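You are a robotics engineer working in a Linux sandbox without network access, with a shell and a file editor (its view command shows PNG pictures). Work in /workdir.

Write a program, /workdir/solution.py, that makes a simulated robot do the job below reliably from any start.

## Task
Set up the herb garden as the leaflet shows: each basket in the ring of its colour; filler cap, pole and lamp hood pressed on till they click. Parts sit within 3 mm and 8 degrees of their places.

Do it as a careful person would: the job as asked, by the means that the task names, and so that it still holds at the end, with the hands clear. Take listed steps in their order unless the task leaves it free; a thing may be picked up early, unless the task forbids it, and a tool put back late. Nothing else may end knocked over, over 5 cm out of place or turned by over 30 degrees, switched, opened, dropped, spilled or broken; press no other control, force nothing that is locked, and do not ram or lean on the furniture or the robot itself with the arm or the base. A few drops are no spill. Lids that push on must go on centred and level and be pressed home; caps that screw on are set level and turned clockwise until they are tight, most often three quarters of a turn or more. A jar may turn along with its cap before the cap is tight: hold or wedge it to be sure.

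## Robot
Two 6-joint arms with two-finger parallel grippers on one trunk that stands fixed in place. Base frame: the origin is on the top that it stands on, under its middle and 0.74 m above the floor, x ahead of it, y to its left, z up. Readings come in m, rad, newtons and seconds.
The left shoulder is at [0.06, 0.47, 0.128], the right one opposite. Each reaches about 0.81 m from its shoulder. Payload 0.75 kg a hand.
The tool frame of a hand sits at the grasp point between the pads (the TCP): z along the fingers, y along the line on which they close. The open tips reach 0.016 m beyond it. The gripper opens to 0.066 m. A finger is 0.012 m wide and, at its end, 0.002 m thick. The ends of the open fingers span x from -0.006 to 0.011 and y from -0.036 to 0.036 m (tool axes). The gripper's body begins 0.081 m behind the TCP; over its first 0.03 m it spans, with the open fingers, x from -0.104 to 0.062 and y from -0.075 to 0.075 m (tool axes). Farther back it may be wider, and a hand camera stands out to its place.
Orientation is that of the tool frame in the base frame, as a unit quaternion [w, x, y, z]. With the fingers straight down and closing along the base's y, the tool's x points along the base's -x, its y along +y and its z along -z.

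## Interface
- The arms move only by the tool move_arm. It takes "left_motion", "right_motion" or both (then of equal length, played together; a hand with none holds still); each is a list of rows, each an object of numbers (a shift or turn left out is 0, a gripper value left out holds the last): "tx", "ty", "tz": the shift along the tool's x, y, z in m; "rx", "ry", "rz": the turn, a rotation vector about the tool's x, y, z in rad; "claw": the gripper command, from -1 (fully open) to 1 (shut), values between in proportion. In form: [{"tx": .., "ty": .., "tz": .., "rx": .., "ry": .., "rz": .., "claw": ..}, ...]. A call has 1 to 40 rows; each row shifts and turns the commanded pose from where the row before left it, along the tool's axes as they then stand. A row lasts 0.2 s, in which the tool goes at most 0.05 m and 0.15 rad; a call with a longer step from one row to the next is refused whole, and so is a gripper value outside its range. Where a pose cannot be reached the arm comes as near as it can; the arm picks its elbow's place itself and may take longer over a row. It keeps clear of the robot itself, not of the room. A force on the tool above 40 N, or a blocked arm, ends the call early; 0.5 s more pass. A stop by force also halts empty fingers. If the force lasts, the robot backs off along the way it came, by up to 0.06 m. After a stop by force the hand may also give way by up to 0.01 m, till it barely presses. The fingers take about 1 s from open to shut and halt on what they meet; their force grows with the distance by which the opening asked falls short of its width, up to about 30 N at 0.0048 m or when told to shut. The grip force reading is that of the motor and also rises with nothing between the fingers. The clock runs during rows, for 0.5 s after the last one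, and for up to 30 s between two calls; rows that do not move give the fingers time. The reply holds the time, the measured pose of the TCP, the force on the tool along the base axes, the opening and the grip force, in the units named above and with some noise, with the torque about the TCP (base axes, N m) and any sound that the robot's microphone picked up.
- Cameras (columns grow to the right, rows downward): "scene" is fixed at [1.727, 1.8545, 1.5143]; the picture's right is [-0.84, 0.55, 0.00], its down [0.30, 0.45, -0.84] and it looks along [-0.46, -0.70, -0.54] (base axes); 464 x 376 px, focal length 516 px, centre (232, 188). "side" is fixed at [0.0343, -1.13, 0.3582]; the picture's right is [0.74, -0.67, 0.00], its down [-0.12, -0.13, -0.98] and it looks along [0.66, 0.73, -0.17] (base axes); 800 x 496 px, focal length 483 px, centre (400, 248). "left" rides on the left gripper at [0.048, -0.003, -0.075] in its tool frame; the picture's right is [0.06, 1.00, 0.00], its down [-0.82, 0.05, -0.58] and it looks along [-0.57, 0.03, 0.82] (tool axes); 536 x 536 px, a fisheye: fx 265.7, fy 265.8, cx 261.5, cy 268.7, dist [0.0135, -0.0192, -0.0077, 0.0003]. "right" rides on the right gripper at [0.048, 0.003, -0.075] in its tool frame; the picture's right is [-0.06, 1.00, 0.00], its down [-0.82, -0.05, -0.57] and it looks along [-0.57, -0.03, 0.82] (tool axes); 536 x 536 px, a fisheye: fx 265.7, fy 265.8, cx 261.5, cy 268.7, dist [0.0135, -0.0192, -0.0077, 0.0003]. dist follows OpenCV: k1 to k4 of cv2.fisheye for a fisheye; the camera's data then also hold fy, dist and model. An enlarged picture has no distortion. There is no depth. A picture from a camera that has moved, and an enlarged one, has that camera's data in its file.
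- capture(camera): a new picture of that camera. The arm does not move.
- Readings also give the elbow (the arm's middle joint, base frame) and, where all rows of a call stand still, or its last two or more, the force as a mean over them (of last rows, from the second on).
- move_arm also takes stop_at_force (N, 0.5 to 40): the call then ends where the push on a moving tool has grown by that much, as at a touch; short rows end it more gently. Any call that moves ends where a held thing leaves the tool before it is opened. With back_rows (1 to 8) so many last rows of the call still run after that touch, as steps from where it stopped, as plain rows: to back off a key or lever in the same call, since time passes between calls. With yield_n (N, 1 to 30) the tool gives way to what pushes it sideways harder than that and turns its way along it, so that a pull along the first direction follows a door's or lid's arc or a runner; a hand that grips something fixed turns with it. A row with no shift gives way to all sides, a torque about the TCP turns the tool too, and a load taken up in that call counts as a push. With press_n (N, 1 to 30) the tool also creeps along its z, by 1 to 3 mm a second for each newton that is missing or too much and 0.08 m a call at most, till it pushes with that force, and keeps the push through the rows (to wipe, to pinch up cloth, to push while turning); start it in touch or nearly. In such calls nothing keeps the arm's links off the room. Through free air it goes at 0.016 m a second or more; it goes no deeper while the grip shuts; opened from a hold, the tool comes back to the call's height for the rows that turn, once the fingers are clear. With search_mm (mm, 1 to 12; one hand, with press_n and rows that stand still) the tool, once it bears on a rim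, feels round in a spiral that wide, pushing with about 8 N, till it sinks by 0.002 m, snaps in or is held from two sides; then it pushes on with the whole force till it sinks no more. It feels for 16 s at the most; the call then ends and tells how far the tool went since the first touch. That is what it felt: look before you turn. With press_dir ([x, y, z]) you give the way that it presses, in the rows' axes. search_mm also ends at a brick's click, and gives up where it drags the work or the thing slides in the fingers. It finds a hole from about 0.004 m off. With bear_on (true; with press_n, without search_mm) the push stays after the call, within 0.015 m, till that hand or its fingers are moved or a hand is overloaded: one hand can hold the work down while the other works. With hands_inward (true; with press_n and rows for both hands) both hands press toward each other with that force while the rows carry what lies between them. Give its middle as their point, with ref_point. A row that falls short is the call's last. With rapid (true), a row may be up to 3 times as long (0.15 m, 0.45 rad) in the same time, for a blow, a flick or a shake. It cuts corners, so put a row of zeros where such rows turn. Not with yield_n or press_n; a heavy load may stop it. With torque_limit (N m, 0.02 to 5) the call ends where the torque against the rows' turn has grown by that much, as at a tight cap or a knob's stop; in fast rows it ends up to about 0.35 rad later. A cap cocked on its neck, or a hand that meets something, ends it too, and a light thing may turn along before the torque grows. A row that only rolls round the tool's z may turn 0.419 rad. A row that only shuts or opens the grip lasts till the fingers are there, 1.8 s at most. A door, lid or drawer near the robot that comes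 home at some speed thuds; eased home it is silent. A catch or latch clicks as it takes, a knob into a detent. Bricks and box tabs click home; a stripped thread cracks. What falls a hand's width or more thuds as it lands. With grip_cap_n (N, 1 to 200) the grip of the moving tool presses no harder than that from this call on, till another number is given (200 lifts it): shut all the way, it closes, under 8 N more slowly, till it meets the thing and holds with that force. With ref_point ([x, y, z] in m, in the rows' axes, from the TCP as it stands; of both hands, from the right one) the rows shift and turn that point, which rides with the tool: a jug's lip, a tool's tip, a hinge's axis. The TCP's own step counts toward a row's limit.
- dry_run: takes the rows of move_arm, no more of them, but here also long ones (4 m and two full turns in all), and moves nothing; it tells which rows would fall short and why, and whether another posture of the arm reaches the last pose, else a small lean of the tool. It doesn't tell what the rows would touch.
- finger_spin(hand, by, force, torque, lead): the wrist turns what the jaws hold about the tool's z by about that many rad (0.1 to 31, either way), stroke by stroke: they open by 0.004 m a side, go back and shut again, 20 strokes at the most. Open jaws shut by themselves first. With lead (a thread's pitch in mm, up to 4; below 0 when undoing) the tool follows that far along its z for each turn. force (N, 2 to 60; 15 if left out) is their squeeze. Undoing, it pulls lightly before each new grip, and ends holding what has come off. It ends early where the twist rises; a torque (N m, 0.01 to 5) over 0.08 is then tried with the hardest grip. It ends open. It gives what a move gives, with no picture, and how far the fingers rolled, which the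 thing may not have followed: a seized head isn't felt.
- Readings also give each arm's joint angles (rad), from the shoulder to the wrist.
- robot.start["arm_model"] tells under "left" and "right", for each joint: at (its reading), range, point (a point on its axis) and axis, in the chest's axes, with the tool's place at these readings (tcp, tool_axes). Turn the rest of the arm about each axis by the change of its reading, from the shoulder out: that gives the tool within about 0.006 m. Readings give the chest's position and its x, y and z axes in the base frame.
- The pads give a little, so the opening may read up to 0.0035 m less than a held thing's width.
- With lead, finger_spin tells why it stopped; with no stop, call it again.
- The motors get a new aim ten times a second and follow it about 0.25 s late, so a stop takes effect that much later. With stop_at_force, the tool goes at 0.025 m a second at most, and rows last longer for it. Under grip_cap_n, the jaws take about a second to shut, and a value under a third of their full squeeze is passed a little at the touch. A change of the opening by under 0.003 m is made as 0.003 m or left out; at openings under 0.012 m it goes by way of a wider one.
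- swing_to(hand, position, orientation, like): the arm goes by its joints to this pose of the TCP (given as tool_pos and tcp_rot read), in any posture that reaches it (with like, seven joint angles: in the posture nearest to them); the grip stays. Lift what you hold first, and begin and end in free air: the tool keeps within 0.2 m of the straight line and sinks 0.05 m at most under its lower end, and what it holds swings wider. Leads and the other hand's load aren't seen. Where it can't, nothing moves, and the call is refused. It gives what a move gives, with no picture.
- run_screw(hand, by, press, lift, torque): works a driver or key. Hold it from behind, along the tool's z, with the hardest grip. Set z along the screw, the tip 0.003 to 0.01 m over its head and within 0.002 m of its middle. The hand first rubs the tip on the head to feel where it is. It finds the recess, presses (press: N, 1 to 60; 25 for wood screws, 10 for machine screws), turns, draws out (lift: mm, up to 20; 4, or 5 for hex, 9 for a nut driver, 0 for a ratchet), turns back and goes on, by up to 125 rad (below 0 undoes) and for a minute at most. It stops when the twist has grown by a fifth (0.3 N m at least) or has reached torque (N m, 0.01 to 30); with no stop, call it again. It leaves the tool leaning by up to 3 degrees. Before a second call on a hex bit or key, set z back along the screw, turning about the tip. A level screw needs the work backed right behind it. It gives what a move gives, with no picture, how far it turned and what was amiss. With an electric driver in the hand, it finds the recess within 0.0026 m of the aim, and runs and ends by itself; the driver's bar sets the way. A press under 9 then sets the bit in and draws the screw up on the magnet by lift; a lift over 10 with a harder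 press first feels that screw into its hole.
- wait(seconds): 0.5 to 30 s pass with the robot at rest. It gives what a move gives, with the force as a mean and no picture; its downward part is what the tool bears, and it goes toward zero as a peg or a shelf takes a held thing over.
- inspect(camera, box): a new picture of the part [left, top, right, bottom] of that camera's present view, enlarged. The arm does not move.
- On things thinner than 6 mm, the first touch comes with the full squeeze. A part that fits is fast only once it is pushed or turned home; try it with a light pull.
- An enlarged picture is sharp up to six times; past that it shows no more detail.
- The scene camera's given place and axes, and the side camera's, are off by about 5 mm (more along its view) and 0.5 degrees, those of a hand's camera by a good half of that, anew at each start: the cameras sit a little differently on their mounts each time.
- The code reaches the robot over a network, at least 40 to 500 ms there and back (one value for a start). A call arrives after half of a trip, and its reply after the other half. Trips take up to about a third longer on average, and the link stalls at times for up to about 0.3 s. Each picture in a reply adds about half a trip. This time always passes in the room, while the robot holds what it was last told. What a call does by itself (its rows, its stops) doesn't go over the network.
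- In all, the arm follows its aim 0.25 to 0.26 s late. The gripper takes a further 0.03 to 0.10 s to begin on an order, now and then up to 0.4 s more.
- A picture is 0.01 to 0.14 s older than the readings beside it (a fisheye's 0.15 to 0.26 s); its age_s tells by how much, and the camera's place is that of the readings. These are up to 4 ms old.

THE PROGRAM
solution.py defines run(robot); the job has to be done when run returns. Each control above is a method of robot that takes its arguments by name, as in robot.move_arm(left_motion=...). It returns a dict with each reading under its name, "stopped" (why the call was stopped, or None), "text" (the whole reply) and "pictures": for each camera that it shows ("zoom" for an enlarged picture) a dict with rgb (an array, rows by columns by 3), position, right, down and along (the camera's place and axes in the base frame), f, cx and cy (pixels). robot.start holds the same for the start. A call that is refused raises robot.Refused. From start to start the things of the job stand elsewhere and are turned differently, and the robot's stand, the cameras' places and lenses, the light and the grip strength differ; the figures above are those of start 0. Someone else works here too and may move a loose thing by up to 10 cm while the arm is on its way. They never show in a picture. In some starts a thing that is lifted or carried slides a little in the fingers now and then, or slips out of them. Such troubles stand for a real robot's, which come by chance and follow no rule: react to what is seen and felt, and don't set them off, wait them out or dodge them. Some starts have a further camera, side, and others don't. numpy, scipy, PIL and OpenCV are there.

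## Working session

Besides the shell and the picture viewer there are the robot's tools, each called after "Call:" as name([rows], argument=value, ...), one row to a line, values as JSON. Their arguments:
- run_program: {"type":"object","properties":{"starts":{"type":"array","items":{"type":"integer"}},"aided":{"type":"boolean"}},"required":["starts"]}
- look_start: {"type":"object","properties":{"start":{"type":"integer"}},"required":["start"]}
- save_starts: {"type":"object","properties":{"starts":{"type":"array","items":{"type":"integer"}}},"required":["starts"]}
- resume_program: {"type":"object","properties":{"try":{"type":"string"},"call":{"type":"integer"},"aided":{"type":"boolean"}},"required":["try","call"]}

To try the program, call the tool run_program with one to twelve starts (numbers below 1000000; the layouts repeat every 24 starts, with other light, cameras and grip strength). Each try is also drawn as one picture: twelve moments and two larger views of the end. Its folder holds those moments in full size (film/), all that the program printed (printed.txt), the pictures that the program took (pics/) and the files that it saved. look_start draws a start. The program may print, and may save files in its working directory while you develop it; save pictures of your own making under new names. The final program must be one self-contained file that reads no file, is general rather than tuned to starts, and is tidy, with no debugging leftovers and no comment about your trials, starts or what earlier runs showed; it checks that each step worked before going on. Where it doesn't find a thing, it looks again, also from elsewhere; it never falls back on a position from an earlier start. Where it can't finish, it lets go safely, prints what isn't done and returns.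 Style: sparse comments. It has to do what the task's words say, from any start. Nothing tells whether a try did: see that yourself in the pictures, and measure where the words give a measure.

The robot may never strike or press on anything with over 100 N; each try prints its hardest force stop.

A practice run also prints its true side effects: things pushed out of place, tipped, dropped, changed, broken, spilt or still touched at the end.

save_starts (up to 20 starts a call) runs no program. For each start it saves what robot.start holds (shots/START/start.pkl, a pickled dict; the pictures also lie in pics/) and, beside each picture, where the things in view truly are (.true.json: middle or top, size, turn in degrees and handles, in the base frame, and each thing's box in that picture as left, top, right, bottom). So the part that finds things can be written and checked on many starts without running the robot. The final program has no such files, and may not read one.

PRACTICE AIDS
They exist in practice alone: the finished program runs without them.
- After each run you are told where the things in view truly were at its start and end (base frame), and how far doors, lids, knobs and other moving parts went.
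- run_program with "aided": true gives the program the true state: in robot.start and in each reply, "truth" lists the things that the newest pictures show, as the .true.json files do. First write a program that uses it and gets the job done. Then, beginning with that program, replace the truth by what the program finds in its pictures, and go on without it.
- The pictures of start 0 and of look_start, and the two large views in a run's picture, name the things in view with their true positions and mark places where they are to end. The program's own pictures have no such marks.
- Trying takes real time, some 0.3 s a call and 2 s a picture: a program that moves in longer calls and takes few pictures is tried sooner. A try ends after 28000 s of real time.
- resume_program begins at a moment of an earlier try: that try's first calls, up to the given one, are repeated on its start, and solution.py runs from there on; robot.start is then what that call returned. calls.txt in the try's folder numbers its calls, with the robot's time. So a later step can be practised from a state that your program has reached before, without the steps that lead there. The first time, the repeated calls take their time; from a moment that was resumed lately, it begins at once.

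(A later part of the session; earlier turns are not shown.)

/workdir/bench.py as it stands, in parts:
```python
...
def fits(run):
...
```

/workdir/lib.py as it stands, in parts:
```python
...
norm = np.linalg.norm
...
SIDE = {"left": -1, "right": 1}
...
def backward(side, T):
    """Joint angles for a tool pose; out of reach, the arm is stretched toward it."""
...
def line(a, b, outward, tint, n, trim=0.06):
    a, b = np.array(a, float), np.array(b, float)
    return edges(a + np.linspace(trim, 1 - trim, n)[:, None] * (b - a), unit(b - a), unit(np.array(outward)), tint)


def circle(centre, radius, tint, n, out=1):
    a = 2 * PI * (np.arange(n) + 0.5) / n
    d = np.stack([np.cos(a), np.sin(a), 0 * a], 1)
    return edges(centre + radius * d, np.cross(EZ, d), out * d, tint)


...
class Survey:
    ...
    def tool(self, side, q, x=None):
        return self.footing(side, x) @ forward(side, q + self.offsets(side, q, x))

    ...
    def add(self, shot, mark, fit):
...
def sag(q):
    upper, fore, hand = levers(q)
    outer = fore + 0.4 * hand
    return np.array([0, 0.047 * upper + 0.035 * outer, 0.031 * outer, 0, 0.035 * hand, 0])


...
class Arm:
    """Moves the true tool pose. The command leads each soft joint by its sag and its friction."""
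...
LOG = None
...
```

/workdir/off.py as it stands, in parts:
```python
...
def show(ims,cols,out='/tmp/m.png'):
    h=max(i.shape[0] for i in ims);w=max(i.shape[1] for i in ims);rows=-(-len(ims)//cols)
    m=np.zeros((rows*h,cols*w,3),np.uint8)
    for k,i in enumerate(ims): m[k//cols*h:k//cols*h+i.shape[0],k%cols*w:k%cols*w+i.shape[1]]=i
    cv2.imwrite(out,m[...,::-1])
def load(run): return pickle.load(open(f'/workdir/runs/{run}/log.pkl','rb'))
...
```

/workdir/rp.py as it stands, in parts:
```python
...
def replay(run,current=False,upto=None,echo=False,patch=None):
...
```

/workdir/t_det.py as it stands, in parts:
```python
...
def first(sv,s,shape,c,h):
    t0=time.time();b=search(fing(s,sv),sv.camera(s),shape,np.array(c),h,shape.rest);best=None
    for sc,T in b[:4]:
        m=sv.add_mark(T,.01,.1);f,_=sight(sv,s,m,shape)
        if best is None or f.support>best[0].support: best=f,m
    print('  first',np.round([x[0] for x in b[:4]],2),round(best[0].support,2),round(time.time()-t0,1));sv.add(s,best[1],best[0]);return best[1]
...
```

```bash
cd /workdir && cat > a.py <<'E'
import rp,off,sys
from off import *
R=[]
for k in (0,1,3,4,6,7,8):
    def patch(m):
        old=m.Arm.follow
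        def follow(self,path,gap=None,free=True,**o):
            q0=self.q;old(self,path,gap,free,**o)
            if self.aim is None: return
            c=m.backward(self.side,self.aim)
            R.append(dict(k=k,n=len(m.LOG.log)-1,side=self.side,free=free,rows=len(path),want=path[-1]-q0,miss=self.q-path[-1],e=self.q-c-m.sag(self.q),load=getattr(self.load,'name',None),q=self.q,bias=self.bias.copy(),fr=self.friction.copy(),dz=(self.pose-self.survey.tool(self.side,path[-1]))[:3,3]))
        m.Arm.follow=follow;m.print=lambda *a:None
    rp.replay(f'013_start{k}',patch=patch)
pickle.dump(R,open('/tmp/R.pkl','wb'))
E
time python3 a.py; cat > b.py <<'E'
from off import *
R=pickle.load(open('/tmp/R.pkl','rb'))
for j in (0,1,2,3,4,5):
  print('joint',j)
  for sgn in (1,-1):
    for lo,hi in ((2,2),(3,3),(4,4),(5,6),(7,9),(10,14),(15,40)):
      out=[]
      for a,b in ((.01,.04),(.04,.1),(.1,.25),(.25,.6),(.6,4)):
        v=np.array([-sgn*r['e'][j]*1e3 for r in R if r['free'] and lo<=r['rows']<=hi and a<sgn*r['want'][j]<b and r['load'] not in('deck','tank','lamp hood')])
        out.append('%4d:%5.1f±%4.1f'%(len(v),v.mean(),v.std()) if len(v)>3 else ' '*15)
      if j in (1,2) and any(o.strip() for o in out): print('  dir',sgn,'rows %2d-%2d'%(lo,hi),*out)
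E
python3 b.py
```

```text
ended: Stuck('too many setbacks with the baskets')
ended: Stuck('there is no way to take the cone')
ended: Stuck('too many setbacks with the deck')
ended: Stuck('too many setbacks with the baskets')
ended: Stuck('there is no way to take the cone')
joint 0
joint 1
  dir 1 rows  2- 2    7: 15.9± 8.0                    4: 50.9±23.2                                
  dir 1 rows  3- 3   26: 11.4± 6.6   14: 11.0± 6.3                                                
  dir 1 rows  4- 4   14: 11.0± 7.6   11: 13.4± 8.2    5:  5.7±11.3                                
  dir 1 rows  5- 6   35: 12.5± 4.6  109: 11.5± 3.8    6: 16.1±13.9                                
  dir 1 rows  7- 9    6: 11.7± 1.7   23:  9.8± 8.2   41: 12.2± 6.0   13: 10.6± 6.0                
  dir 1 rows 10-14   15:  6.4± 4.0   13: 13.6± 7.9   55: 12.4± 7.0   77: 13.0± 6.0                
  dir 1 rows 15-40    5:  6.2± 2.1   19: 11.0± 3.5    8: 10.9± 5.6   22: 10.6± 5.3   40: 12.6± 5.8
  dir -1 rows  3- 3   32: 17.1± 6.1   16: 15.7± 5.5                                                
  dir -1 rows  4- 4   85: 16.4± 8.4   99: 15.4± 3.9   10: 16.6± 6.4                                
  dir -1 rows  5- 6                                   12: 15.5± 3.7                                
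  dir -1 rows  7- 9                   23: 14.7± 3.7   13: 13.3± 4.6   14: 14.5± 4.4                
  dir -1 rows 10-14   19: 14.0± 6.3   14: 13.1± 3.0   51: 14.0± 4.0   35: 12.4± 4.5                
  dir -1 rows 15-40   29: 12.2± 4.8   29:  9.1± 4.5   17: 12.7± 4.8   37: 11.7± 4.7   43:  8.5± 4.0
joint 2
  dir 1 rows  2- 2    6:  6.4± 4.9                                                                
  dir 1 rows  3- 3                   32:  8.8± 9.0   40:  9.5±11.1                                
  dir 1 rows  4- 4                   25:  6.4± 8.9   10: 13.1±13.3                    5: 13.5±10.5
  dir 1 rows  5- 6    9:  1.4±13.2  111:  7.0± 6.5   27: 11.1± 7.6   11:  6.1±10.0                
  dir 1 rows  7- 9                                   12: 11.7± 7.4    8: 14.3± 5.5   25:  8.5± 5.4
  dir 1 rows 10-14   15:  6.7± 8.2   29:  6.8± 8.5   23:  7.5± 5.2   31:  6.1± 6.9   20: 10.0± 4.6
  dir 1 rows 15-40   16:  3.1±12.1   34: -1.8± 8.8   21:  9.4± 8.1   30:  6.2± 2.8   63:  8.4± 5.9
  dir -1 rows  2- 2                                                    4: 85.6±47.3                
  dir -1 rows  3- 3                   26:  9.9± 5.2   21: 14.9±13.8                                
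  dir -1 rows  4- 4                  131:  8.7± 7.9   78:  8.9±13.6                                
  dir -1 rows  5- 6    8:  7.0± 3.4                                                                
  dir -1 rows  7- 9                   13:  6.7± 6.0   21:  2.3±15.6   46: 11.5±10.7    5:  7.7±16.1
  dir -1 rows 10-14    9:  3.7± 4.6    6:  1.9± 8.4   32: 10.4±11.3   94: 10.7±11.8   20: 10.7±13.2
  dir -1 rows 15-40    4:  7.7± 3.0    6:  6.1± 8.6   10: 13.0± 7.7   31: 10.2± 6.1   31:  7.3±12.9
joint 3
joint 4
joint 5
real	6m50.589s
user	7m24.032s
sys	0m3.617s
```

```bash
cd /workdir && cat > b.py <<'E'
from off import *
import matplotlib; 
E
python3 b.py 2>&1 | tail -1; cat > b.py <<'E'
from off import *
R=pickle.load(open('/tmp/R.pkl','rb'))
def plot(series,w=900,h=260,lo=-45,hi=45):
    im=np.full((h,w,3),255,np.uint8)
    for y in range(-40,41,10): cv2.line(im,(0,int(h*(hi-y)/(hi-lo))),(w,int(h*(hi-y)/(hi-lo))),(200,200,200) if y else (0,0,0))
    for x,y,c in series: cv2.circle(im,(int(x*w),int(h*(hi-y)/(hi-lo))),3,c,-1)
    return im
ims=[]
for k,side in ((0,'right'),(4,'right'),(3,'right'),(4,'left')):
    S=[r for r in R if r['k']==k and r['side']==side and r['free'] and abs(r['want'][2])>.02]
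    col=lambda r:(255,0,0) if r['want'][2]>0 else (0,0,255)
    ims.append(plot([(i/len(S),r['e'][2]*1e3,col(r)) for i,r in enumerate(S)]))
    ims.append(plot([((r['q'][2]-.3)/2,r['e'][2]*1e3,col(r)) for r in S]))
show(ims,2)
E
python3 b.py
```

```text
ModuleNotFoundError: No module named 'matplotlib'
```

View /tmp/m.png

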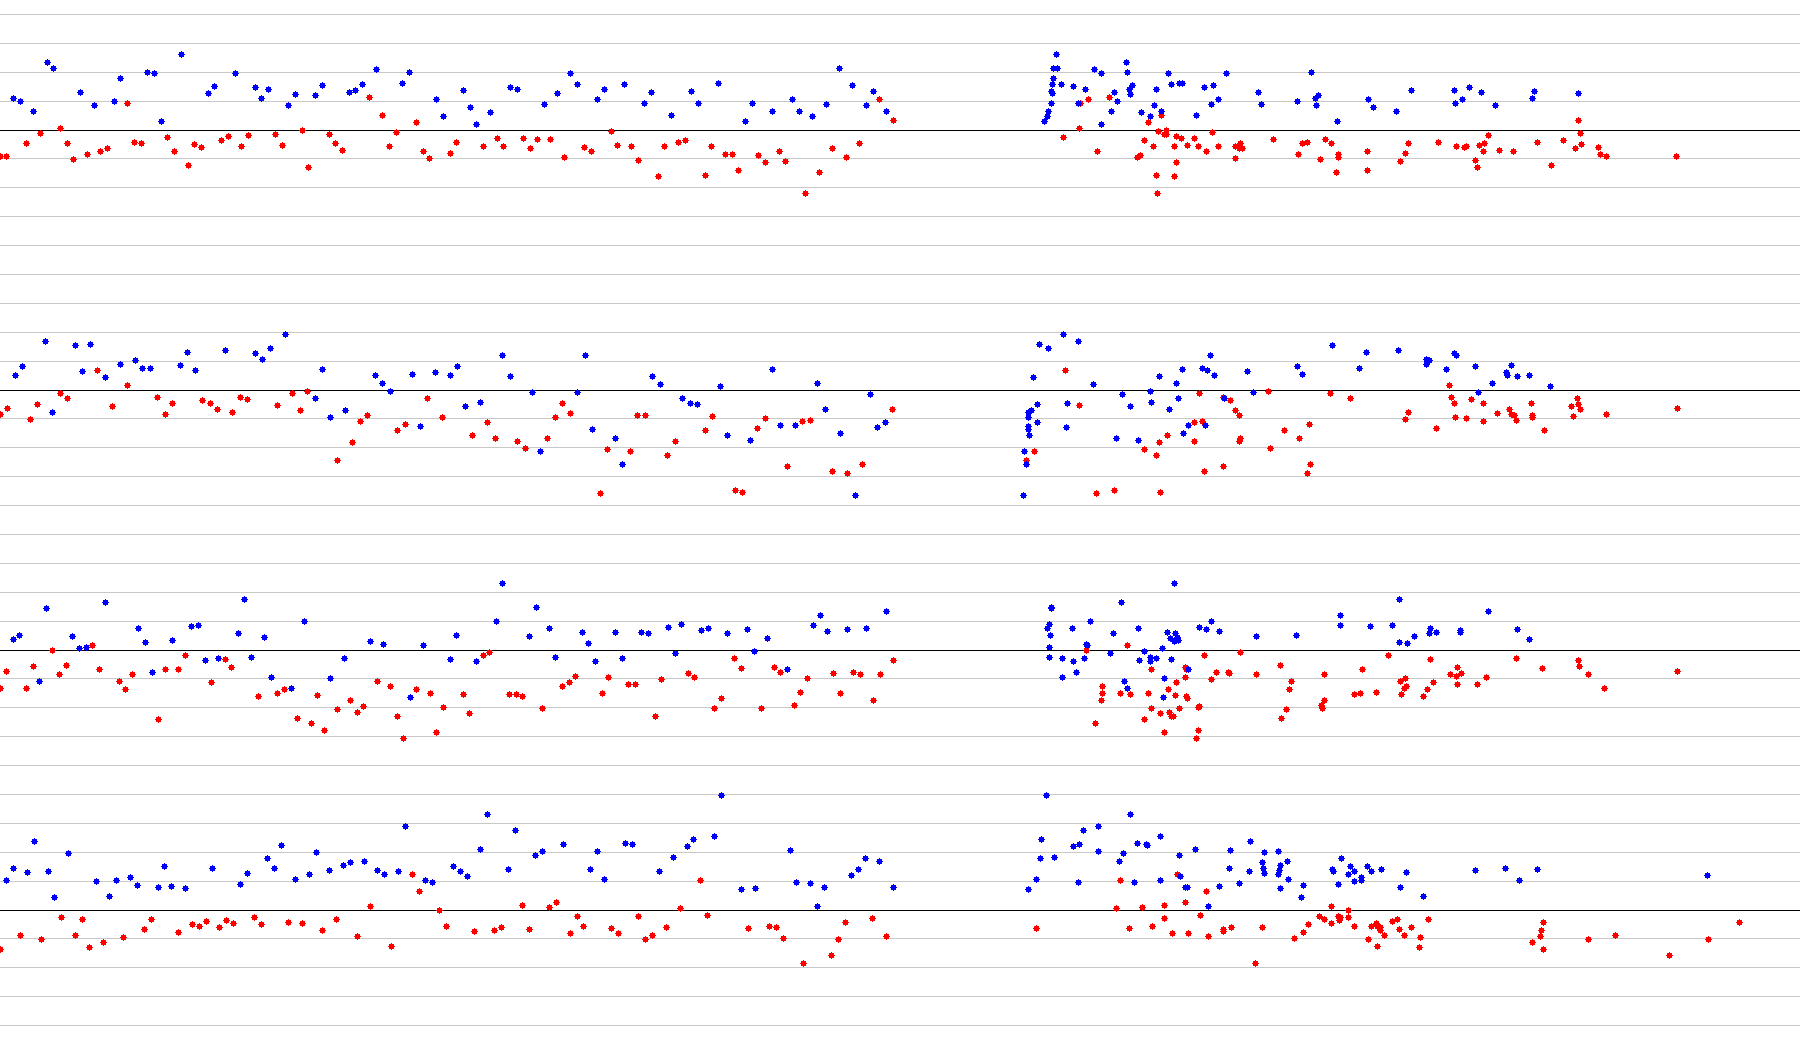

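```bash
cd /workdir && for k in 3 8; do echo == $k; grep -B12 -A14 "does not sit right" runs/013_start$k/dbg.txt | grep -v "travel\|trim" | cut -c1-140; tail -12 runs/013_start$k/dbg.txt | cut -c1-140; done; for k in 0 4; do echo == $k; awk '/carry left filler/{f=1} /carry left pole/{f=0} f' runs/013_start$k/dbg.txt | grep -v "travel\|trim\|fit dome" | cut -c1-140; done
```

```text
== 3
 550   fit deck 1 0.376 [ 0.3  0.1  0.1  0.2  2.2 -0.7]
 550   fit cone 0.553 0.644 [-0.2 -0.6 -0.4  7.4 -2.9  0. ]
 550 DOUBT cone
 553   fit deck 0.939 0.348 [ 0.3 -0.3 -0.1  0.2  0.7 -0.6]
 553   fit cone 0.583 0.649 [-0.2 -0.7 -0.3  5.6 -3.9 -0. ]
 556   fit deck 0.993 0.489 [-0.1  0.5 -0.  -0.7  2.3  3. ]
 556   fit cone 0.583 0.658 [ 0.2 -0.7 -0.4  8.5  1.9 -0. ]
 559   fit deck 0.91 0.511 [ 0.3 -0.4  0.1  0.4  1.8 -2. ]
 559   fit cone 0.478 0.639 [-0.3 -0.2 -0.3  0.8 -6.1 -0. ]
 559 SETBACK the cone does not sit right
 568 SEEK cone [ 0.372  -0.0059  0.    ] 0 [ 0.372  -0.0058  0.0491  0.      0.0312]
 577   found 0.693 [ 0.2762 -0.124   0.0215] -109 1.34
 577 SEEK cone [ 0.372  -0.0059  0.    ] 0.693 [ 0.2762 -0.124   0.0215  1.3398 -1.8964]
 586   found 0.675 [ 0.5047 -0.0286  0.0801] -1.77 1.42
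 586   found 0.668 [0.6204 0.0909 0.0859] 179 1.45
 590   travel [0.2641 0.1272 0.198 ] -0.00439 (0, 0)
 593   travel [0.352  0.1825 0.198 ] -0.00322 (0, 0)
 596   found 0.763 [0.4256 0.0943 0.011 ] 173 1.6
 596   found 0.745 [ 0.3908  0.0958 -0.002 ] -6.08 1.42
 596   found 0.713 [0.3979 0.096  0.0094] -178 1.47
 596   found 0.71 [0.4323 0.0988 0.0502] -114 3.02
 596 SEEK cone [0.33 0.12 0.  ] 0.763 [0.4256 0.0943 0.011  1.603  3.0275]
 596   choose right -0.109
 596   choose left -0.0248
 596 RESTAGE cone -0.0148 72 1.5
 596 STOPPED there is no way to take the cone
 596   travel [0.36 0.46 0.26] -0.005 (0, 0)
== 8
 607   fit deck 0.976 0.599 [ 0.5 -0.  -0.   0.4  3.1 -1.4]
 607   fit cone 0.481 0.711 [ -0.7  -0.4  -0.    2.6 -10.2   0. ]
 607 DOUBT cone
 610   fit deck 0.912 0.401 [ 0.4 -0.5 -0.3  0.5  1.2 -0.1]
 610   fit cone 0.562 0.649 [-0.3 -0.5 -0.3  6.6 -2.8 -0. ]
 613   fit deck 0.978 0.486 [-0.4  0.3 -0.7 -0.7  5.6  2.2]
 613   fit cone 0.596 0.653 [ 0.4 -0.5 -0.4  7.8  4.5  0. ]
 616   fit deck 0.925 0.518 [ 1.1 -0.1  0.2  3.  -0.9 -2. ]
 616   fit cone 0.354 0.658 [-0.6 -0.3 -0.3 -0.4 -6.1  0. ]
 616 SETBACK the cone does not sit right
 625 SEEK cone [ 0.3737 -0.0071  0.    ] 0 [ 0.3738 -0.0071  0.0489  0.      0.0431]
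 634   found 0.696 [0.6035 0.0882 0.0855] -103 1.52
 634 SEEK cone [ 0.3737 -0.0071  0.    ] 0.696 [ 0.6035  0.0882  0.0855  1.5229 -1.8058]
 643 SEEK cone [ 0.33 -0.12  0.  ] 0 [ 0.3738 -0.0071  0.0489  0.      0.0431]
 657 SETBACK the cone is not where it was
 657   travel [ 0.5039 -0.1253  0.1958] -0.005 (0, 0)
 660   travel [ 0.5594 -0.1806  0.1809] -0.005 (0, 0)
 663   travel [ 0.4548 -0.0604  0.1809] -0.005 (0, 0)
 666   found 0.771 [ 0.433  -0.0321  0.0085] -180 1.52
 666   found 0.768 [ 0.6073 -0.0245  0.0087] 179 1.55
 666 SEEK cone [ 0.5548 -0.079   0.    ] 0.771 [ 0.433  -0.0321  0.0085  1.525  -3.14  ]
 666   choose right -0.0285
 666   choose left -0.0595
 666 RESTAGE cone -0.0204 72 1.5
 666 STOPPED there is no way to take the cone
 666   travel [ 0.36 -0.48  0.24] -0.005 (0, 0)
== 0
 741 carry left filler cap [0.6045 0.5263 0.0031] 0.00059 grip 2 to [0.5456 0.1635 0.0712]
 744   fit filler cap 0.984 1 [-1.6 -1.3  0.1  0.3 -0.2  0. ]
 744   fit pole 0.261 0.159 [ 5.1 -3.1  0.   1.   1.7  2.2]
 747   fit filler cap 0.754 1 [0.1 0.6 0.1 0.2 0.9 0. ]
 747   at grasp [ 1.2 -0.5 -3.1  4.8  7.2 -6.6] 2.87
 750   gap 0.0266 0.028
 753   fit filler cap 0.357 0.689 [ 0.4  0.1 -0.   0.1 -3.5  0.2]
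 753   fit filler cap 0.525 0.656 [ 1.2 -0.8  2.4  5.2 13.9 -0.4]
 753   fit filler cap 0.525 0.656 [  2.   -1.3   3.1 -12.9 -15.8   0. ]
 756   fit deck 0.984 0.216 [-0.6 -0.5  0.2 -4.  -2.3  0.1]
 756   fit filler cap 0.895 0.644 [  0.3  -0.3  -0.3 -11.5 -18.9  -0.3]
 759   fit deck 1 0.152 [ 0.   0.2  0.2 -2.8 -3.8  0.7]
 759   fit filler cap 0.65 0.656 [-0.3 -0.1  0.1 -1.4 -1.2 -0.5]
 759   fit filler cap 0.886 0.625 [  0.1  -0.4  -1.  -31.9 -56.4  -1.1]
 759   fit filler cap 0.909 0.611 [  0.6  -0.7  -0.7 -44.7 -80.4  -0.8]
 765   at place [ -0.1   0.8   1.  -25.4 -62.6   1.2]
 765   at place [ -0.1   0.8   1.  -25.4 -62.6   1.2]
 767   fit filler cap 0.667 0.611 [ 0.  -0.  -0.1 -1.6 -3.6 -0.2]
 767   fit filler cap 0.818 0.611 [ 0.7 -0.3  1.8 10.6 11.6 -0.6]
 767   fit filler cap 0.818 0.611 [ 0.8 -0.4  2.   9.   8.7 -0.6]
 767   holds [-0.  -0.4  1.8] 0.0541 0
 771   fit deck 1 0.195 [-0.7  0.5  0.2 -1.4 -2.6 -0.6]
 771   fit filler cap 1 1 [ 0.6 -0.7 -0.8  4.2 -1.4  0. ]
 780   pushed 12 [0.5626 0.1554 0.1096] [3.4, -2.9, 12.8]
 781   pushed 21 [0.5667 0.1534 0.0962] [-1.8, 1.1, 22.0]
 782   pushed 30 [0.568  0.1528 0.0959] [-7.9, 4.0, 30.8]
 782 PRESSED filler cap False [ 21.9774 -11.5879 -13.6825]
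 787   fit deck 1 0.17 [-0.9  1.1  0.2  2.8 -3.4  9. ]
 787   fit filler cap 1 1 [ 0.9 -0.5 -0.5  2.4 -5.1  0. ]
 787   holds [ 0.8 -0.5 -0.5] 0.00569 0
 787 SETBACK the filler cap did not click
 789   fit deck 1 0.17 [-0.2 -0.5  0.2  1.1 -3.6 -0.4]
 789   fit filler cap 0.967 1 [ 1.  -0.4 -0.7  0.9 -2.5  0. ]
 798 move_arm None heard: snap
 798   pushed 12 [0.5491 0.1622 0.1088] [2.5, -2.0, 13.1]
 798 PRESSED filler cap True [ 2.5918 -3.009  -0.9407]
 803   fit deck 1 0.216 [ 0.1  0.2  0.2  1.1 -3.1  0.7]
 803   fit filler cap 0.967 1 [ 0.4 -0.3 -1.1  0.7 -2.8  0. ]
 803   holds [ 0.4 -0.3 -1.1] 0.00293 0
 803   sits True
 803   choose left 0.00801
== 4
 766 carry left filler cap [0.6163 0.5411 0.003 ] 0.000302 grip 2 to [0.5474 0.1652 0.071 ]
 769   fit filler cap 0.967 1 [-1.1  0.  -0.   0.3  0.2 -0. ]
 769   fit pole 0.556 0.124 [  8.   -5.7  -0.    1.6   2.3 -16.9]
 772   fit filler cap 0.77 1 [ 0.1  0.2  0.1 -0.4  0.3  0. ]
 772   at grasp [-0.6 -0.1  1.1  0.6  3.  -7.1] -1.01
 773   gap 0.027 0.028
 776   fit filler cap 0.375 0.656 [-0.1  0.4  0.1  2.8  0.2 -0.3]
 776   fit filler cap 0.4 0.656 [ -0.2   0.6   0.3  51.5 -13.4   0.2]
 776   fit filler cap 0.4 0.656 [ -0.    1.2   0.1  81.3 -20.5  -0.1]
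 780   fit deck 1 0.188 [ 0.   0.1  0.1 -3.8 -1.5  1.4]
 780   fit filler cap 0.725 0.656 [ -0.4  -0.4  -0.2 -14.7   4.4  -0.7]
 780   fit filler cap 1 0.638 [ -0.5  -0.5  -1.2 -53.7  14.6  -0.7]
 780   fit filler cap 0.971 0.625 [ -0.6  -1.   -0.9 -90.   23.8  -0.8]
 783   fit deck 1 0.121 [-0.3  0.2  0.2 -2.4 -3.   0.5]
 783   fit filler cap 0.919 0.638 [ 0.  -0.   0.  -2.5  0.3 -0.2]
 788   at place [-0.2 -0.1  1.3  2.  -1.9  0.1]
 788   at place [-0.2 -0.1  1.3  2.  -1.9  0.1]
 790   fit filler cap 0.811 0.638 [ 0.  -0.   0.1 -1.5 -0.2 -0.2]
 790   holds [0.  0.3 1.3] 0.00382 0
 794   fit deck 1 0.202 [ 1.1  0.8  0.  -1.8 -0.9 -3.5]
 794   fit filler cap 1 1 [ 0.7 -0.6 -0.8  0.7  1.8  0. ]
 803   pushed 12 [0.5619 0.1583 0.1086] [2.9, -0.8, 15.3]
 804   pushed 21 [0.5688 0.1523 0.0958] [4.5, -3.0, 18.9]
 805   pushed 30 [0.5706 0.151  0.0956] [-3.1, 1.5, 33.6]
 805 PRESSED filler cap False [ 21.3681 -16.2518 -13.7532]
 810   fit deck 1 0.131 [ 0.  -0.7  0.   0.5 -1.4  3.8]
 810   fit filler cap 0.967 1 [ 0.3  0.1 -0.6  7.2 -8.9  0. ]
 810   holds [ 0.2 -0.  -0.6] 0.0114 0
 810 SETBACK the filler cap did not click
 812   fit deck 1 0.135 [-0.3 -0.2  0.   1.2 -1.1  0.6]
 812   fit filler cap 0.951 1 [ 0.4  0.1 -1.   5.9 -6.8  0. ]
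 821   pushed 12 [0.5503 0.1653 0.1092] [3.9, -1.7, 13.9]
 822 move_arm None heard: snap
 822   pushed 21 [0.5498 0.1654 0.1083] [-4.6, 2.4, 24.3]
 822 PRESSED filler cap True [-0.7573 -0.5445 -1.073 ]
 827   fit deck 0.982 0.195 [ 0.5 -0.1  0.1  0.7 -2.6 -6.1]
 827   fit filler cap 0.852 1 [ 0.4 -0.3 -1.   2.7 -9.4  0. ]
 827   holds [ 0.3 -0.3 -1. ] 0.00983 0
 827   sits True
 827   choose left 0.00811
```

```bash
cd /workdir && cat > a.py <<'E'
from off import *
import sys
for run,a,b in (('013_start0',771,783),('013_start0',789,799),('013_start4',794,806),('013_start4',812,823)):
  L=load(run);print(run)
  for n in range(a,b):
    name,kw,r=L[n]
    rows=kw.get('left_motion')
    if 'clock' in r: print(n,name,{k:v for k,v in kw.items() if 'motion' not in k and k in('press_n','grip_cap_n')},len(rows) if rows else '', (np.array([sum(x.get(k,0) for x in rows) for k in ('tx','ty','tz','rx','ry','rz')])*1e3).round(1) if rows else '',r['left_tool_pos'],np.round(r['left_joint angles'],3)[[0,1,3,4,5,6]],r['left_contact_force'])
E
python3 a.py; awk '$1>=771 && $1<=780' runs/013_start0/dbg.txt
```

```text
013_start0
772 move_arm {} 10 [  17.8   -0.3   18.9  -82.   180.5 -777.8] [0.535, 0.1725, 0.1195] [ 0.585  0.833  0.628 -0.07   1.681  0.562] [-7.9, 5.5, -1.8]
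773 move_arm {'grip_cap_n': 25} 1 [0. 0. 0. 0. 0. 0.] [0.5349, 0.1725, 0.1195] [ 0.585  0.833  0.627 -0.07   1.682  0.564] [-8.7, 5.0, -1.9]
774 move_arm {} 2 [-15.3  -3.9   0.7   1.6   2.8 -27.3] [0.5469, 0.166, 0.1186] [ 0.581  1.002  0.304 -0.072  1.838  0.572] [-4.9, 3.1, 0.1]
775 move_arm {} 2 [-10.7  -8.8  -0.5  43.7 -53.9  15.1] [0.558, 0.1571, 0.1195] [ 0.581  1.018  0.271 -0.063  1.787  0.571] [-4.4, 1.6, 0.2]
776 move_arm {} 2 [ 0.9  1.6 -0.  -8.1  4.6  0.1] [0.5585, 0.1594, 0.1136] [ 0.581  1.023  0.283 -0.07   1.782  0.571] [2.8, -1.9, -0.3]
777 move_arm {} 2 [ 0.5 -1.2 -0.   6.2  2.6  3.7] [0.5582, 0.1576, 0.1122] [ 0.581  1.021  0.29  -0.063  1.775  0.567] [3.7, -3.4, 0.4]
778 move_arm {} 2 [-1.2  0.2 -0.  -1.  -5.8 -1. ] [0.5582, 0.1581, 0.109] [ 0.579  1.021  0.3   -0.061  1.77   0.564] [0.7, -0.6, -1.1]
779 move_arm {} 2 [ 0.4  0.6 -1.6  2.6 -5.8  4.2] [0.5592, 0.1593, 0.1213] [ 0.579  1.03   0.239 -0.07   1.803  0.56 ] [-3.0, 2.3, 0.1]
780 move_arm {'press_n': 12} 15 [0. 0. 0. 0. 0. 0.] [0.5631, 0.1572, 0.1085] [ 0.579  0.935  0.471 -0.066  1.637  0.559] [3.4, -2.9, 12.8]
781 move_arm {'press_n': 21} 15 [0. 0. 0. 0. 0. 0.] [0.5671, 0.1552, 0.0952] [ 0.578  0.909  0.569 -0.065  1.538  0.56 ] [-1.8, 1.1, 22.0]
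782 move_arm {'press_n': 30} 15 [0. 0. 0. 0. 0. 0.] [0.5685, 0.1545, 0.0949] [ 0.578  0.899  0.59  -0.063  1.515  0.56 ] [-7.9, 4.0, 30.8]
013_start0
790 move_arm {} 3 [ 21.2   7.3  31.2 -90.9 125.   -7.3] [0.5355, 0.1779, 0.1229] [ 0.576  0.82   0.642 -0.073  1.681  0.576] [0.2, 0.6, 0.3]
791 move_arm {'grip_cap_n': 25} 1 [0. 0. 0. 0. 0. 0.] [0.5352, 0.1779, 0.1227] [ 0.578  0.82   0.642 -0.073  1.682  0.576] [-1.0, 1.5, 0.9]
792 move_arm {} 2 [-11.5 -10.2   0.4   6.    4.2   0.4] [0.5461, 0.1685, 0.1197] [ 0.578  0.995  0.316 -0.07   1.843  0.574] [-5.5, 4.5, -1.4]
793 move_arm {} 2 [-11.7  -8.6  -0.5  43.1 -58.7   2.8] [0.5583, 0.1596, 0.1137] [ 0.579  1.014  0.3   -0.07   1.775  0.572] [1.5, 0.0, -0.6]
794 move_arm {} 2 [  0.2   0.1  -0.   -0.6   1.  -13.5] [0.5574, 0.1591, 0.1202] [ 0.579  1.018  0.271 -0.065  1.794  0.578] [-4.0, 2.4, 0.1]
795 move_arm {} 2 [  3.    3.6  -0.1 -17.7  15.1  11. ] [0.5552, 0.1619, 0.117] [ 0.579  1.03   0.255 -0.072  1.82   0.576] [0.4, 0.0, -0.1]
796 move_arm {} 2 [  5.    2.3  -0.1 -11.7  25.1   2.1] [0.5501, 0.1638, 0.1087] [ 0.581  1.023  0.297 -0.065  1.822  0.574] [4.4, -2.0, -0.3]
797 move_arm {} 2 [ 0.9  1.  -2.   0.5 -2.6  3.6] [0.549, 0.1644, 0.1091] [ 0.581  1.018  0.307 -0.066  1.822  0.574] [7.1, -4.2, 0.6]
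798 move_arm {'press_n': 12} 15 [0. 0. 0. 0. 0. 0.] [0.5497, 0.1643, 0.1079] [ 0.581  0.908  0.527 -0.065  1.672  0.574] [2.5, -2.0, 13.1]
013_start4
795 move_arm {} 10 [  20.8   -0.    32.9  -74.9  239.9 -772.4] [0.5374, 0.1789, 0.1222] [ 0.559  0.829  0.627 -0.031  1.688  0.499] [-8.3, 6.2, -2.3]
796 move_arm {'grip_cap_n': 25} 1 [0. 0. 0. 0. 0. 0.] [0.5374, 0.1788, 0.1222] [ 0.559  0.829  0.625 -0.031  1.688  0.499] [-5.8, 4.5, -2.2]
797 move_arm {} 2 [-10.1  -6.4   2.9  -0.4   2.9  -6. ] [0.5479, 0.1721, 0.1199] [ 0.56   0.963  0.374 -0.037  1.808  0.499] [-8.2, 5.3, -2.1]
798 move_arm {} 2 [ 0.7 -0.7  0.9  2.6  4.8  0.3] [0.5479, 0.1709, 0.1197] [ 0.56   0.967  0.37  -0.031  1.806  0.501] [2.1, -1.1, 0.8]
799 move_arm {} 2 [-16.7  -8.2  -0.9  40.8 -84.   12.5] [0.564, 0.1611, 0.1178] [ 0.56   0.984  0.344 -0.033  1.728  0.496] [3.5, -2.2, 2.2]
800 move_arm {} 2 [  0.3   0.4  -0.   -1.9   1.3 -11.6] [0.5638, 0.1621, 0.1148] [ 0.56   0.983  0.356 -0.037  1.723  0.497] [1.4, -1.3, 0.6]
801 move_arm {} 2 [ 0.  -0.7 -0.   3.5  0.1  0.4] [0.5626, 0.1618, 0.1189] [ 0.562  0.995  0.318 -0.033  1.752  0.497] [-6.2, 3.4, -0.4]
802 move_arm {} 3 [ 3.1  1.8  2.  -0.3 -0.4  3.1] [0.5612, 0.1629, 0.1094] [ 0.562  0.942  0.452 -0.033  1.674  0.501] [10.0, -6.2, 3.6]
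803 move_arm {'press_n': 12} 15 [0. 0. 0. 0. 0. 0.] [0.5629, 0.1615, 0.1085] [ 0.562  0.894  0.553 -0.033  1.588  0.503] [2.9, -0.8, 15.3]
804 move_arm {'press_n': 21} 15 [0. 0. 0. 0. 0. 0.] [0.57, 0.1553, 0.0956] [ 0.564  0.883  0.62  -0.031  1.487  0.504] [4.5, -3.0, 18.9]
805 move_arm {'press_n': 30} 15 [0. 0. 0. 0. 0. 0.] [0.5717, 0.154, 0.0953] [ 0.564  0.874  0.637 -0.031  1.461  0.506] [-3.1, 1.5, 33.6]
013_start4
813 move_arm {} 3 [  39.3   27.6  -16.4 -102.6  179.6    0.6] [0.5232, 0.1879, 0.1596] [ 0.559  0.773  0.604 -0.031  1.785  0.503] [7.9, -5.0, 1.6]
814 move_arm {} 3 [-13.  -15.3  59.  -13.1  22.1  13.1] [0.5376, 0.1794, 0.1127] [ 0.559  0.852  0.614 -0.035  1.698  0.503] [2.0, -2.2, 2.6]
815 move_arm {'grip_cap_n': 25} 1 [0. 0. 0. 0. 0. 0.] [0.536, 0.1802, 0.1091] [ 0.559  0.852  0.625 -0.035  1.696  0.503] [-3.8, 3.2, -0.4]
816 move_arm {} 2 [-13.   -8.1  -9.4  16.7 -22.   -6. ] [0.5483, 0.1711, 0.1199] [ 0.559  1.026  0.25  -0.03   1.874  0.499] [-3.6, 2.9, 0.6]
817 move_arm {} 2 [ -1.6  -0.3   0.9   0.6  -6.8 -12.5] [0.5503, 0.1702, 0.1092] [ 0.56   1.005  0.33  -0.031  1.817  0.51 ] [7.2, -3.4, 1.3]
818 move_arm {} 2 [ -8.4  -6.1  -0.3  30.4 -42.5  15. ] [0.5583, 0.1643, 0.1179] [ 0.56   1.011  0.288 -0.028  1.794  0.503] [-0.5, 0.4, 0.2]
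819 move_arm {} 2 [  5.3   3.9  -0.1 -19.4  26.8  -1.1] [0.5526, 0.1681, 0.1184] [ 0.56   1.016  0.278 -0.03   1.836  0.501] [-4.2, 2.5, -0.3]
820 move_arm {} 3 [ 2.8  1.7 -1.4  0.5 -2.2  2.4] [0.5505, 0.1692, 0.1091] [ 0.56   0.963  0.41  -0.03   1.765  0.499] [10.9, -6.0, 2.3]
821 move_arm {'press_n': 12} 15 [0. 0. 0. 0. 0. 0.] [0.5515, 0.1684, 0.1092] [ 0.56   0.89   0.555 -0.03   1.656  0.499] [3.9, -1.7, 13.9]
822 move_arm {'press_n': 21} 15 [0. 0. 0. 0. 0. 0.] [0.551, 0.1685, 0.1083] [ 0.56   0.86   0.614 -0.028  1.611  0.499] [-4.6, 2.4, 24.3]
 771   fit deck 1 0.195 [-0.7  0.5  0.2 -1.4 -2.6 -0.6]
 771   fit filler cap 1 1 [ 0.6 -0.7 -0.8  4.2 -1.4  0. ]
 771   travel [0.5484 0.1623 0.1207] 0 (0, 0)
 773    trim [14.5481 -7.8514  0.1174]
 774    trim [ 1.8832 -1.9546 -0.1914]
 775    trim [-10.1029   7.5118  -0.1038]
 776    trim [-10.5925   5.1764  -0.1944]
 777    trim [-10.205    7.0088  -0.0122]
 780   pushed 12 [0.5626 0.1554 0.1096] [3.4, -2.9, 12.8]
```

```bash
cd /workdir && for k in 0 4; do echo == $k; grep -B9 -A26 -m1 "left the tool" runs/013_start$k/dbg.txt | grep -v "trim" | cut -c1-140; done; cat > a.py <<'E'
from off import *
for k in (0,1,2,3,4,6,7,8):
    L=load(f'013_start{k}');first={};print('==',k)
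    seen=set()
    for n,(name,kw,r) in enumerate(L):
        if isinstance(r,str): continue
        for t in r.get('truth') or []:
            if t['name'] in('peat cone','sprouting dome'): continue
            c=np.array(t['centre'])
            if t['name'] not in first: first[t['name']]=c
            elif t['name'] not in seen and norm(c-first[t['name']])>.004:
                seen.add(t['name']);d=min((norm(np.array(r[h+'_tool_pos'])-first[t['name']]) for h in SIDE),default=0) if 'clock' in r else -1
                if d>.06 or d<0: print(n,name,t['name'],first[t['name']],c,t['yaw'],'hand dist %.2f'%d,r.get('clock'))
E
python3 a.py
```

```text
== 0
 124   travel [ 0.404  -0.2392  0.0807] -0.005 (0, 0)
 127   fit deck 1 0.741 [ 1.  -0.6  0.2 -2.6  2.2  1.2]
 127   fit blue basket 0 0 [-0.  0.  0.  0.  0. -0.]
 127   fit cone 0 0 [-0.  0. -0.  0.  0.  0.]
 130   fit deck 1 0.642 [-0.1  0.   0.1 -1.6  3.8  0.8]
 130   at grasp [  0.3   0.6   1.1 -10.5  -3.9  -3.1] -1.06
 131   gap 0.0074 0.006
 132 move_arm stopped in row 4 (right hand): the held thing left the tool; the commanded pose is now the measured one stopped in row 4 (righ
 132 SETBACK the right arm was stopped: stopped in row 4 (right hand): the held thing left the tool; the commanded pose is now the measured 
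 136   travel [ 0.368  -0.2777  0.1985] -0.005 (0, 0)
 139   travel [ 0.4203 -0.3054  0.1985] -0.005 (0, 0)
 142   travel [ 0.3572 -0.2195  0.1985] -0.005 (0, 0)
 145   found 0.996 [ 0.4194 -0.2365  0.0162] 92.9 0.00523
 145 SEEK deck [ 0.4228 -0.2375  0.    ] 0.996 [ 0.4194 -0.2365  0.0162  0.0052  1.6214]
 145   travel [ 0.36 -0.48  0.24] -0.005 (0, 0)
 146   travel [0.4167 0.0749 0.1971] -0.005 (0, 0)
 149   fit tank 0.905 0.902 [ 0.4  0.   0.2 -0.8  0.2  0.8]
 149   learn 0.163
 149   travel [0.4596 0.0913 0.1971] -0.00372 (0, 0)
 152   fit tank 0.908 0.809 [-0.8 -0.   0.1 -1.3  1.4 -0.8]
 152   learn 1.35
 152   travel [0.36 0.46 0.26] -0.005 (0, 0)
 153   travel [ 0.4212 -0.0307  0.1985] -0.005 (0, 0)
 156   fit tank 0.966 0.914 [-0.1 -0.3  0.3  0.6  0.   0.9]
 156   learn 0.842
 156   travel [ 0.4476 -0.0477  0.1985] -0.005 (0, 0)
 159   fit tank 0.955 0.83 [-0.1 -0.3 -0.   0.3  0.4  0.6]
 159   learn 0.504
 159   travel [ 0.4027 -0.011   0.1985] -0.005 (0, 0)
 162   fit tank 0.978 0.909 [ 0.2  0.7  0.2  1.4 -0.6  0.4]
 162   learn 1.47
 162   choose right 0.00946
 162 carry right deck [ 0.4194 -0.2365  0.0162] 0.00523 grip 28 to [0.4605 0.0244 0.079 ]
 162   travel [ 0.4017 -0.2374  0.0809] -0.005 (0, 0)
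== 4
  61   fit dome 0.944 0.18 [ 1.  -1.   0.   0.1 -0.7 -0. ]
  61   fit dome 0.825 0.8 [ 0.8 -0.6 -0.1  3.3 -0.3  0. ]
  61   fit pole 0.931 0.367 [-0.5 -0.3 -0.   3.5  1.1 19.1]
  61   fit filler cap 1 1 [ 1.7 -1.  -0.2  0.2  0.6  0. ]
  64   fit pump 0.976 1 [0.  0.1 0.3 0.2 1.  0.3]
  64   at grasp [ 0.2  0.   1.1  5.5  0.1 -4.7] -1
  65   gap 0.0312 0.032
  66 move_arm stopped in row 4 (left hand): the held thing left the tool; the commanded pose is now the measured one stopped in row 4 (left 
  66 SETBACK the left arm was stopped: stopped in row 4 (left hand): the held thing left the tool; the commanded pose is now the measured on
  70   travel [0.4645 0.4702 0.1977] -0.005 (0, 0)
  73   travel [0.4895 0.4141 0.1977] -0.005 (0, 0)
  76   travel [0.4929 0.5246 0.1977] 0 (0, 0.04)
  80   found 1 [0.5356 0.4693 0.0044] 87.1 0.0388
  80 SEEK pump [0.535 0.468 0.   ] 1 [0.5356 0.4693 0.0044 0.0388 1.5195]
  80   choose left 0.00904
  80 carry left pump [0.5356 0.4693 0.0044] 0.0388 grip 17 to [0.4736 0.0993 0.0042]
  80   travel [0.5345 0.4645 0.0808] 0 (0.04, 0.09)
  85   fit pump 1 1 [-0.3 -0.4 -0.2  0.1  0.   0.7]
  85   fit lamp hood 0.708 0.436 [ 0.3  0.3 -0.  -0.6  1.  -1.2]
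  85   fit dome 0.77 1 [-0.5  0.5  0.4 -0.8  1.7  0. ]
  85   fit dome 1 0.24 [ 0.5 -0.1  0.   0.2 -0.5 -0. ]
  85   fit dome 0.896 0.77 [ 0.1 -0.  -0.3  3.1  0.2  0. ]
  85   fit pole 0.935 0.397 [-0.6 -0.2  0.   4.3  2.5 13.2]
  85   fit filler cap 0.965 1 [-0.   0.2 -0.2  0.3  0.6  0. ]
  88   fit pump 0.976 1 [ 0.1 -0.2 -0.1  0.5 -1.   3.6]
  88   at grasp [ 0.5 -0.8  0.2 -4.2  0.7 -4.7] -0.0076
  89   gap 0.0312 0.032
  92   fit pump 1 0.683 [-0.4 -0.1  0.2  0.7 11.7  1.2]
  92   travel [0.4691 0.099  0.1375] 0.00311 (0.04, 0)
  96   fit tank 0.969 0.62 [-1.   0.1 -0.2  4.2  6.1  1.2]
  96   fit pump 0.241 0.707 [ 0.1  0.   0.  -0.   1.7  0.2]
  96   fit pump 0.9 0.732 [ 0.2  0.1 -4.6  5.  -2.   0.7]
== 0
52 move_arm herb garden tank [0.483 0.097 0.038] [0.48  0.101 0.038] 23.0 hand dist 0.07 120.0
171 move_arm grow deck [ 0.422 -0.233  0.018] [ 0.419 -0.232  0.06 ] 93.0 hand dist 0.07 338.6
210 move_arm blue seed basket [ 0.514 -0.172  0.026] [ 0.515 -0.172  0.073] -58.0 hand dist 0.07 400.4
277 move_arm red seed basket [ 0.633 -0.335  0.026] [ 0.633 -0.336  0.071] 94.0 hand dist 0.08 511.6
308 move_arm purple seed basket [ 0.619 -0.104  0.026] [ 0.62  -0.103  0.071] 93.0 hand dist 0.08 555.7
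340 move_arm yellow seed basket [ 0.555 -0.282  0.026] [ 0.555 -0.282  0.07 ] 94.0 hand dist 0.07 601.7
365 move_arm green seed basket [ 0.626 -0.22   0.026] [ 0.625 -0.22   0.069] 93.0 hand dist 0.07 639.8
== 1
54 move_arm herb garden tank [0.502 0.09  0.038] [0.468 0.101 0.038] 35.0 hand dist 0.09 110.6
171 move_arm blue seed basket [ 0.535 -0.167  0.026] [ 0.535 -0.165  0.072] 90.0 hand dist 0.08 287.7
303 move_arm red seed basket [ 0.61  -0.341  0.026] [ 0.612 -0.34   0.073] 89.0 hand dist 0.08 503.8
== 2
52 move_arm herb garden tank [0.502 0.111 0.038] [0.463 0.099 0.038] -54.0 hand dist 0.11 105.2
129 move_arm grow deck [ 0.415 -0.226  0.018] [ 0.412 -0.228  0.058] 91.0 hand dist 0.06 214.3
== 3
44 move_arm herb garden tank [0.505 0.134 0.038] [0.466 0.088 0.038] -10.0 hand dist 0.10 85.0
137 move_arm grow deck [ 0.423 -0.219  0.018] [ 0.423 -0.221  0.059] 89.0 hand dist 0.06 213.4
173 move_arm blue seed basket [ 0.553 -0.163  0.026] [ 0.553 -0.161  0.072] 89.0 hand dist 0.07 260.6
203 move_arm red seed basket [ 0.626 -0.338  0.026] [ 0.624 -0.337  0.071] 89.0 hand dist 0.07 294.5
230 move_arm yellow seed basket [ 0.552 -0.279  0.026] [ 0.551 -0.279  0.071] 89.0 hand dist 0.07 324.2
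332 move_arm purple seed basket [ 0.629 -0.106  0.026] [ 0.629 -0.105  0.07 ] 90.0 hand dist 0.07 453.3
361 move_arm green seed basket [ 0.628 -0.222  0.026] [ 0.626 -0.222  0.069] 89.0 hand dist 0.07 487.8
== 4
53 move_arm herb garden tank [0.493 0.112 0.038] [0.476 0.114 0.038] 8.0 hand dist 0.07 113.2
273 move_arm red seed basket [ 0.605 -0.343  0.026] [ 0.605 -0.344  0.069] 85.0 hand dist 0.06 462.0
305 move_arm blue seed basket [ 0.581 -0.105  0.026] [ 0.583 -0.104  0.071] -4.0 hand dist 0.07 501.7
336 move_arm purple seed basket [ 0.648 -0.1    0.026] [ 0.649 -0.1    0.07 ] 32.0 hand dist 0.08 540.3
390 move_arm yellow seed basket [ 0.535 -0.279  0.026] [ 0.534 -0.278  0.071] 85.0 hand dist 0.08 618.3
415 move_arm green seed basket [ 0.614 -0.228  0.026] [ 0.612 -0.227  0.069] 87.0 hand dist 0.07 650.3
== 6
52 move_arm herb garden tank [0.523 0.073 0.038] [0.462 0.093 0.038] 0.0 hand dist 0.14 104.9
127 move_arm grow deck [ 0.405 -0.225  0.018] [ 0.405 -0.225  0.06 ] 90.0 hand dist 0.06 218.7
== 7
44 move_arm herb garden tank [0.483 0.097 0.038] [0.558 0.088 0.038] 17.0 hand dist 0.10 98.5
140 move_arm grow deck [ 0.405 -0.225  0.018] [ 0.405 -0.226  0.06 ] 90.0 hand dist 0.06 258.9
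== 8
51 move_arm herb garden tank [0.532 0.076 0.038] [0.487 0.097 0.038] -53.0 hand dist 0.10 106.8
234 move_arm blue seed basket [ 0.545 -0.163  0.026] [ 0.545 -0.162  0.071] 91.0 hand dist 0.07 344.7
279 move_arm red seed basket [ 0.625 -0.335  0.026] [ 0.624 -0.336  0.069] 91.0 hand dist 0.07 404.1
324 move_arm yellow seed basket [ 0.548 -0.279  0.026] [ 0.549 -0.28   0.073] 91.0 hand dist 0.08 462.3
354 move_arm purple seed basket [ 0.618 -0.103  0.026] [ 0.616 -0.102  0.069] 92.0 hand dist 0.07 494.9
404 move_arm green seed basket [ 0.621 -0.219  0.026] [ 0.621 -0.218  0.069] 92.0 hand dist 0.08 560.8
```

```bash
cd /workdir && rm -f /tmp/fits_*; cat > a.py <<'E'
import bench,sys
for k in sys.argv[1:]: print(k,len(bench.fits('013_start'+k)))
E
(python3 a.py 0 1 2 3 > /tmp/a.txt 2>&1 & python3 a.py 4 6 7 8 > /tmp/b.txt 2>&1; wait; cat /tmp/a.txt /tmp/b.txt)
```

```text
Still running in the background as job /tmp/bash_jobs.1000/7a6f930708e8 (pid 5580).
```

```bash
cd /workdir && cat > b.py <<'E'
from off import *
R=pickle.load(open('/tmp/R.pkl','rb'))
for k in (0,1,3,4,6,7,8):
 for side in SIDE:
  S=[r for r in R if r['k']==k and r['side']==side]
  T=[r for r in S if r['rows']==2 and not r['want'][:3].any()]
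  if len(T)<15: continue
  out=[]
  for j in (3,4,5):
    lead=lambda r:-(r['e'][j]-r['bias'][j])*np.sign(r['want'][j])*1e3
    mv=[lead(r) for r in T if abs(r['want'][j])>.002 and abs(r['want'][j]+r['miss'][j])>.0015]
    st=[lead(r) for r in T if abs(r['want'][j])>.002 and abs(r['want'][j]+r['miss'][j])<=.0015]
    big=[lead(r) for r in S if r['free'] and abs(r['want'][j])>.03]
    out.append('moved %2d %4.1f±%3.1f stuck %2d %4.1f±%3.1f big %4.1f±%3.1f |'%(len(mv),np.mean(mv or [0]),np.std(mv or [0]),len(st),np.mean(st or [0]),np.std(st or [0]),np.median(big),1.48*np.median(np.abs(big-np.median(big)))))
  print(k,side[0],*out)
E
python3 b.py; cat runs/013_start*/dbg.txt | awk '/trim/{gsub(/[\[\]]/,"");x=$3;y=$4;z=$5;l=sqrt(x*x+y*y+z*z);n++;last=l;t=1;next} t{print n,last; n=0;t=0}' | python3 -c "
import sys,numpy as np
a=np.array([list(map(float,l.split())) for l in sys.stdin])
for n in range(1,6):
    v=a[a[:,0]==n,1];print(n,len(v),np.percentile(v,[50,80,95]).round(2))
"
```

```text
Still running in the background as job /tmp/bash_jobs.1000/0fc36e112ab0 (pid 5637).
```

```bash
cat /tmp/bash_jobs.1000/0fc36e112ab0/stdout; cat /tmp/a.txt /tmp/b.txt; free -m; uptime; ps aux --sort=-rss | head -5
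```

```text
0 l moved 16  1.5±2.1 stuck 10  4.5±1.2 big  3.2±3.0 | moved 23  8.3±22.4 stuck 11  8.3±3.4 big  2.8±4.2 | moved 11  5.9±3.2 stuck  9  7.3±2.1 big  5.4±3.6 |
0 r moved 16  3.7±5.0 stuck  9  6.1±1.7 big  3.9±3.9 | moved 19 -0.4±3.2 stuck  6  5.9±2.2 big  2.0±3.2 | moved 16  3.6±3.4 stuck  4  6.2±3.2 big  4.4±3.9 |
1 r moved  9  6.8±5.6 stuck  6 17.2±12.8 big  4.5±4.3 | moved  7  0.3±3.9 stuck  0  0.0±0.0 big  2.8±4.7 | moved  7  6.2±3.9 stuck  5 18.5±12.7 big  6.0±4.7 |
3 r moved 25  3.3±4.4 stuck  6  7.3±2.5 big  4.5±5.4 | moved 25  1.3±3.8 stuck 10  7.1±1.6 big  2.7±4.0 | moved 19  5.6±4.6 stuck  6 11.9±3.4 big  7.4±5.6 |
4 l moved 17  1.4±1.5 stuck  4  4.7±0.9 big  3.4±3.2 | moved 27  3.1±13.2 stuck  4  8.2±1.3 big  2.7±3.8 | moved 14  3.9±2.4 stuck 10  7.3±1.2 big  5.0±3.2 |
4 r moved 20  3.4±7.6 stuck 17  8.3±6.5 big  4.1±4.2 | moved 33  1.8±5.3 stuck  7  5.4±1.0 big  1.5±5.3 | moved 21  6.7±6.7 stuck 12 13.3±6.7 big  6.2±2.8 |
8 r moved 25  4.3±5.7 stuck 11  7.6±5.4 big  3.5±3.8 | moved 32  2.1±3.4 stuck  8  7.7±1.7 big  2.6±3.9 | moved 18  4.6±4.3 stuck 12  9.5±6.7 big  5.2±3.5 |
1 197 [0.88 1.89 2.92]
2 43 [0.5  0.88 1.81]
3 27 [0.56 0.82 0.97]
4 18 [0.37 0.48 0.86]
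5 51 [ 1.12  5.36 12.33]
               total        used        free      shared  buff/cache   available
Mem:            3984        2000        1925          13         279        1984
Swap:              0           0           0
 05:14:19 up  4:27,  0 users,  load average: 4.64, 5.44, 3.96
USER       PID %CPU %MEM    VSZ   RSS TTY      STAT START   TIME COMMAND
root         1  0.3  0.3  65376 13336 ?        S<Ll 00:46   0:51 /process_api --firecracker-init --addr 0.0.0.0:2024 --max-ws-buffer-size 32768 --block-local-connections --log-vsock-port 5002 --control-vsock-port 5001 --listen-vsock-port 2024 --tcp-readiness-only --auth-required
agent     5679  0.0  0.1   7112  4244 ?        R    05:14   0:00 ps aux --sort=-rss
```

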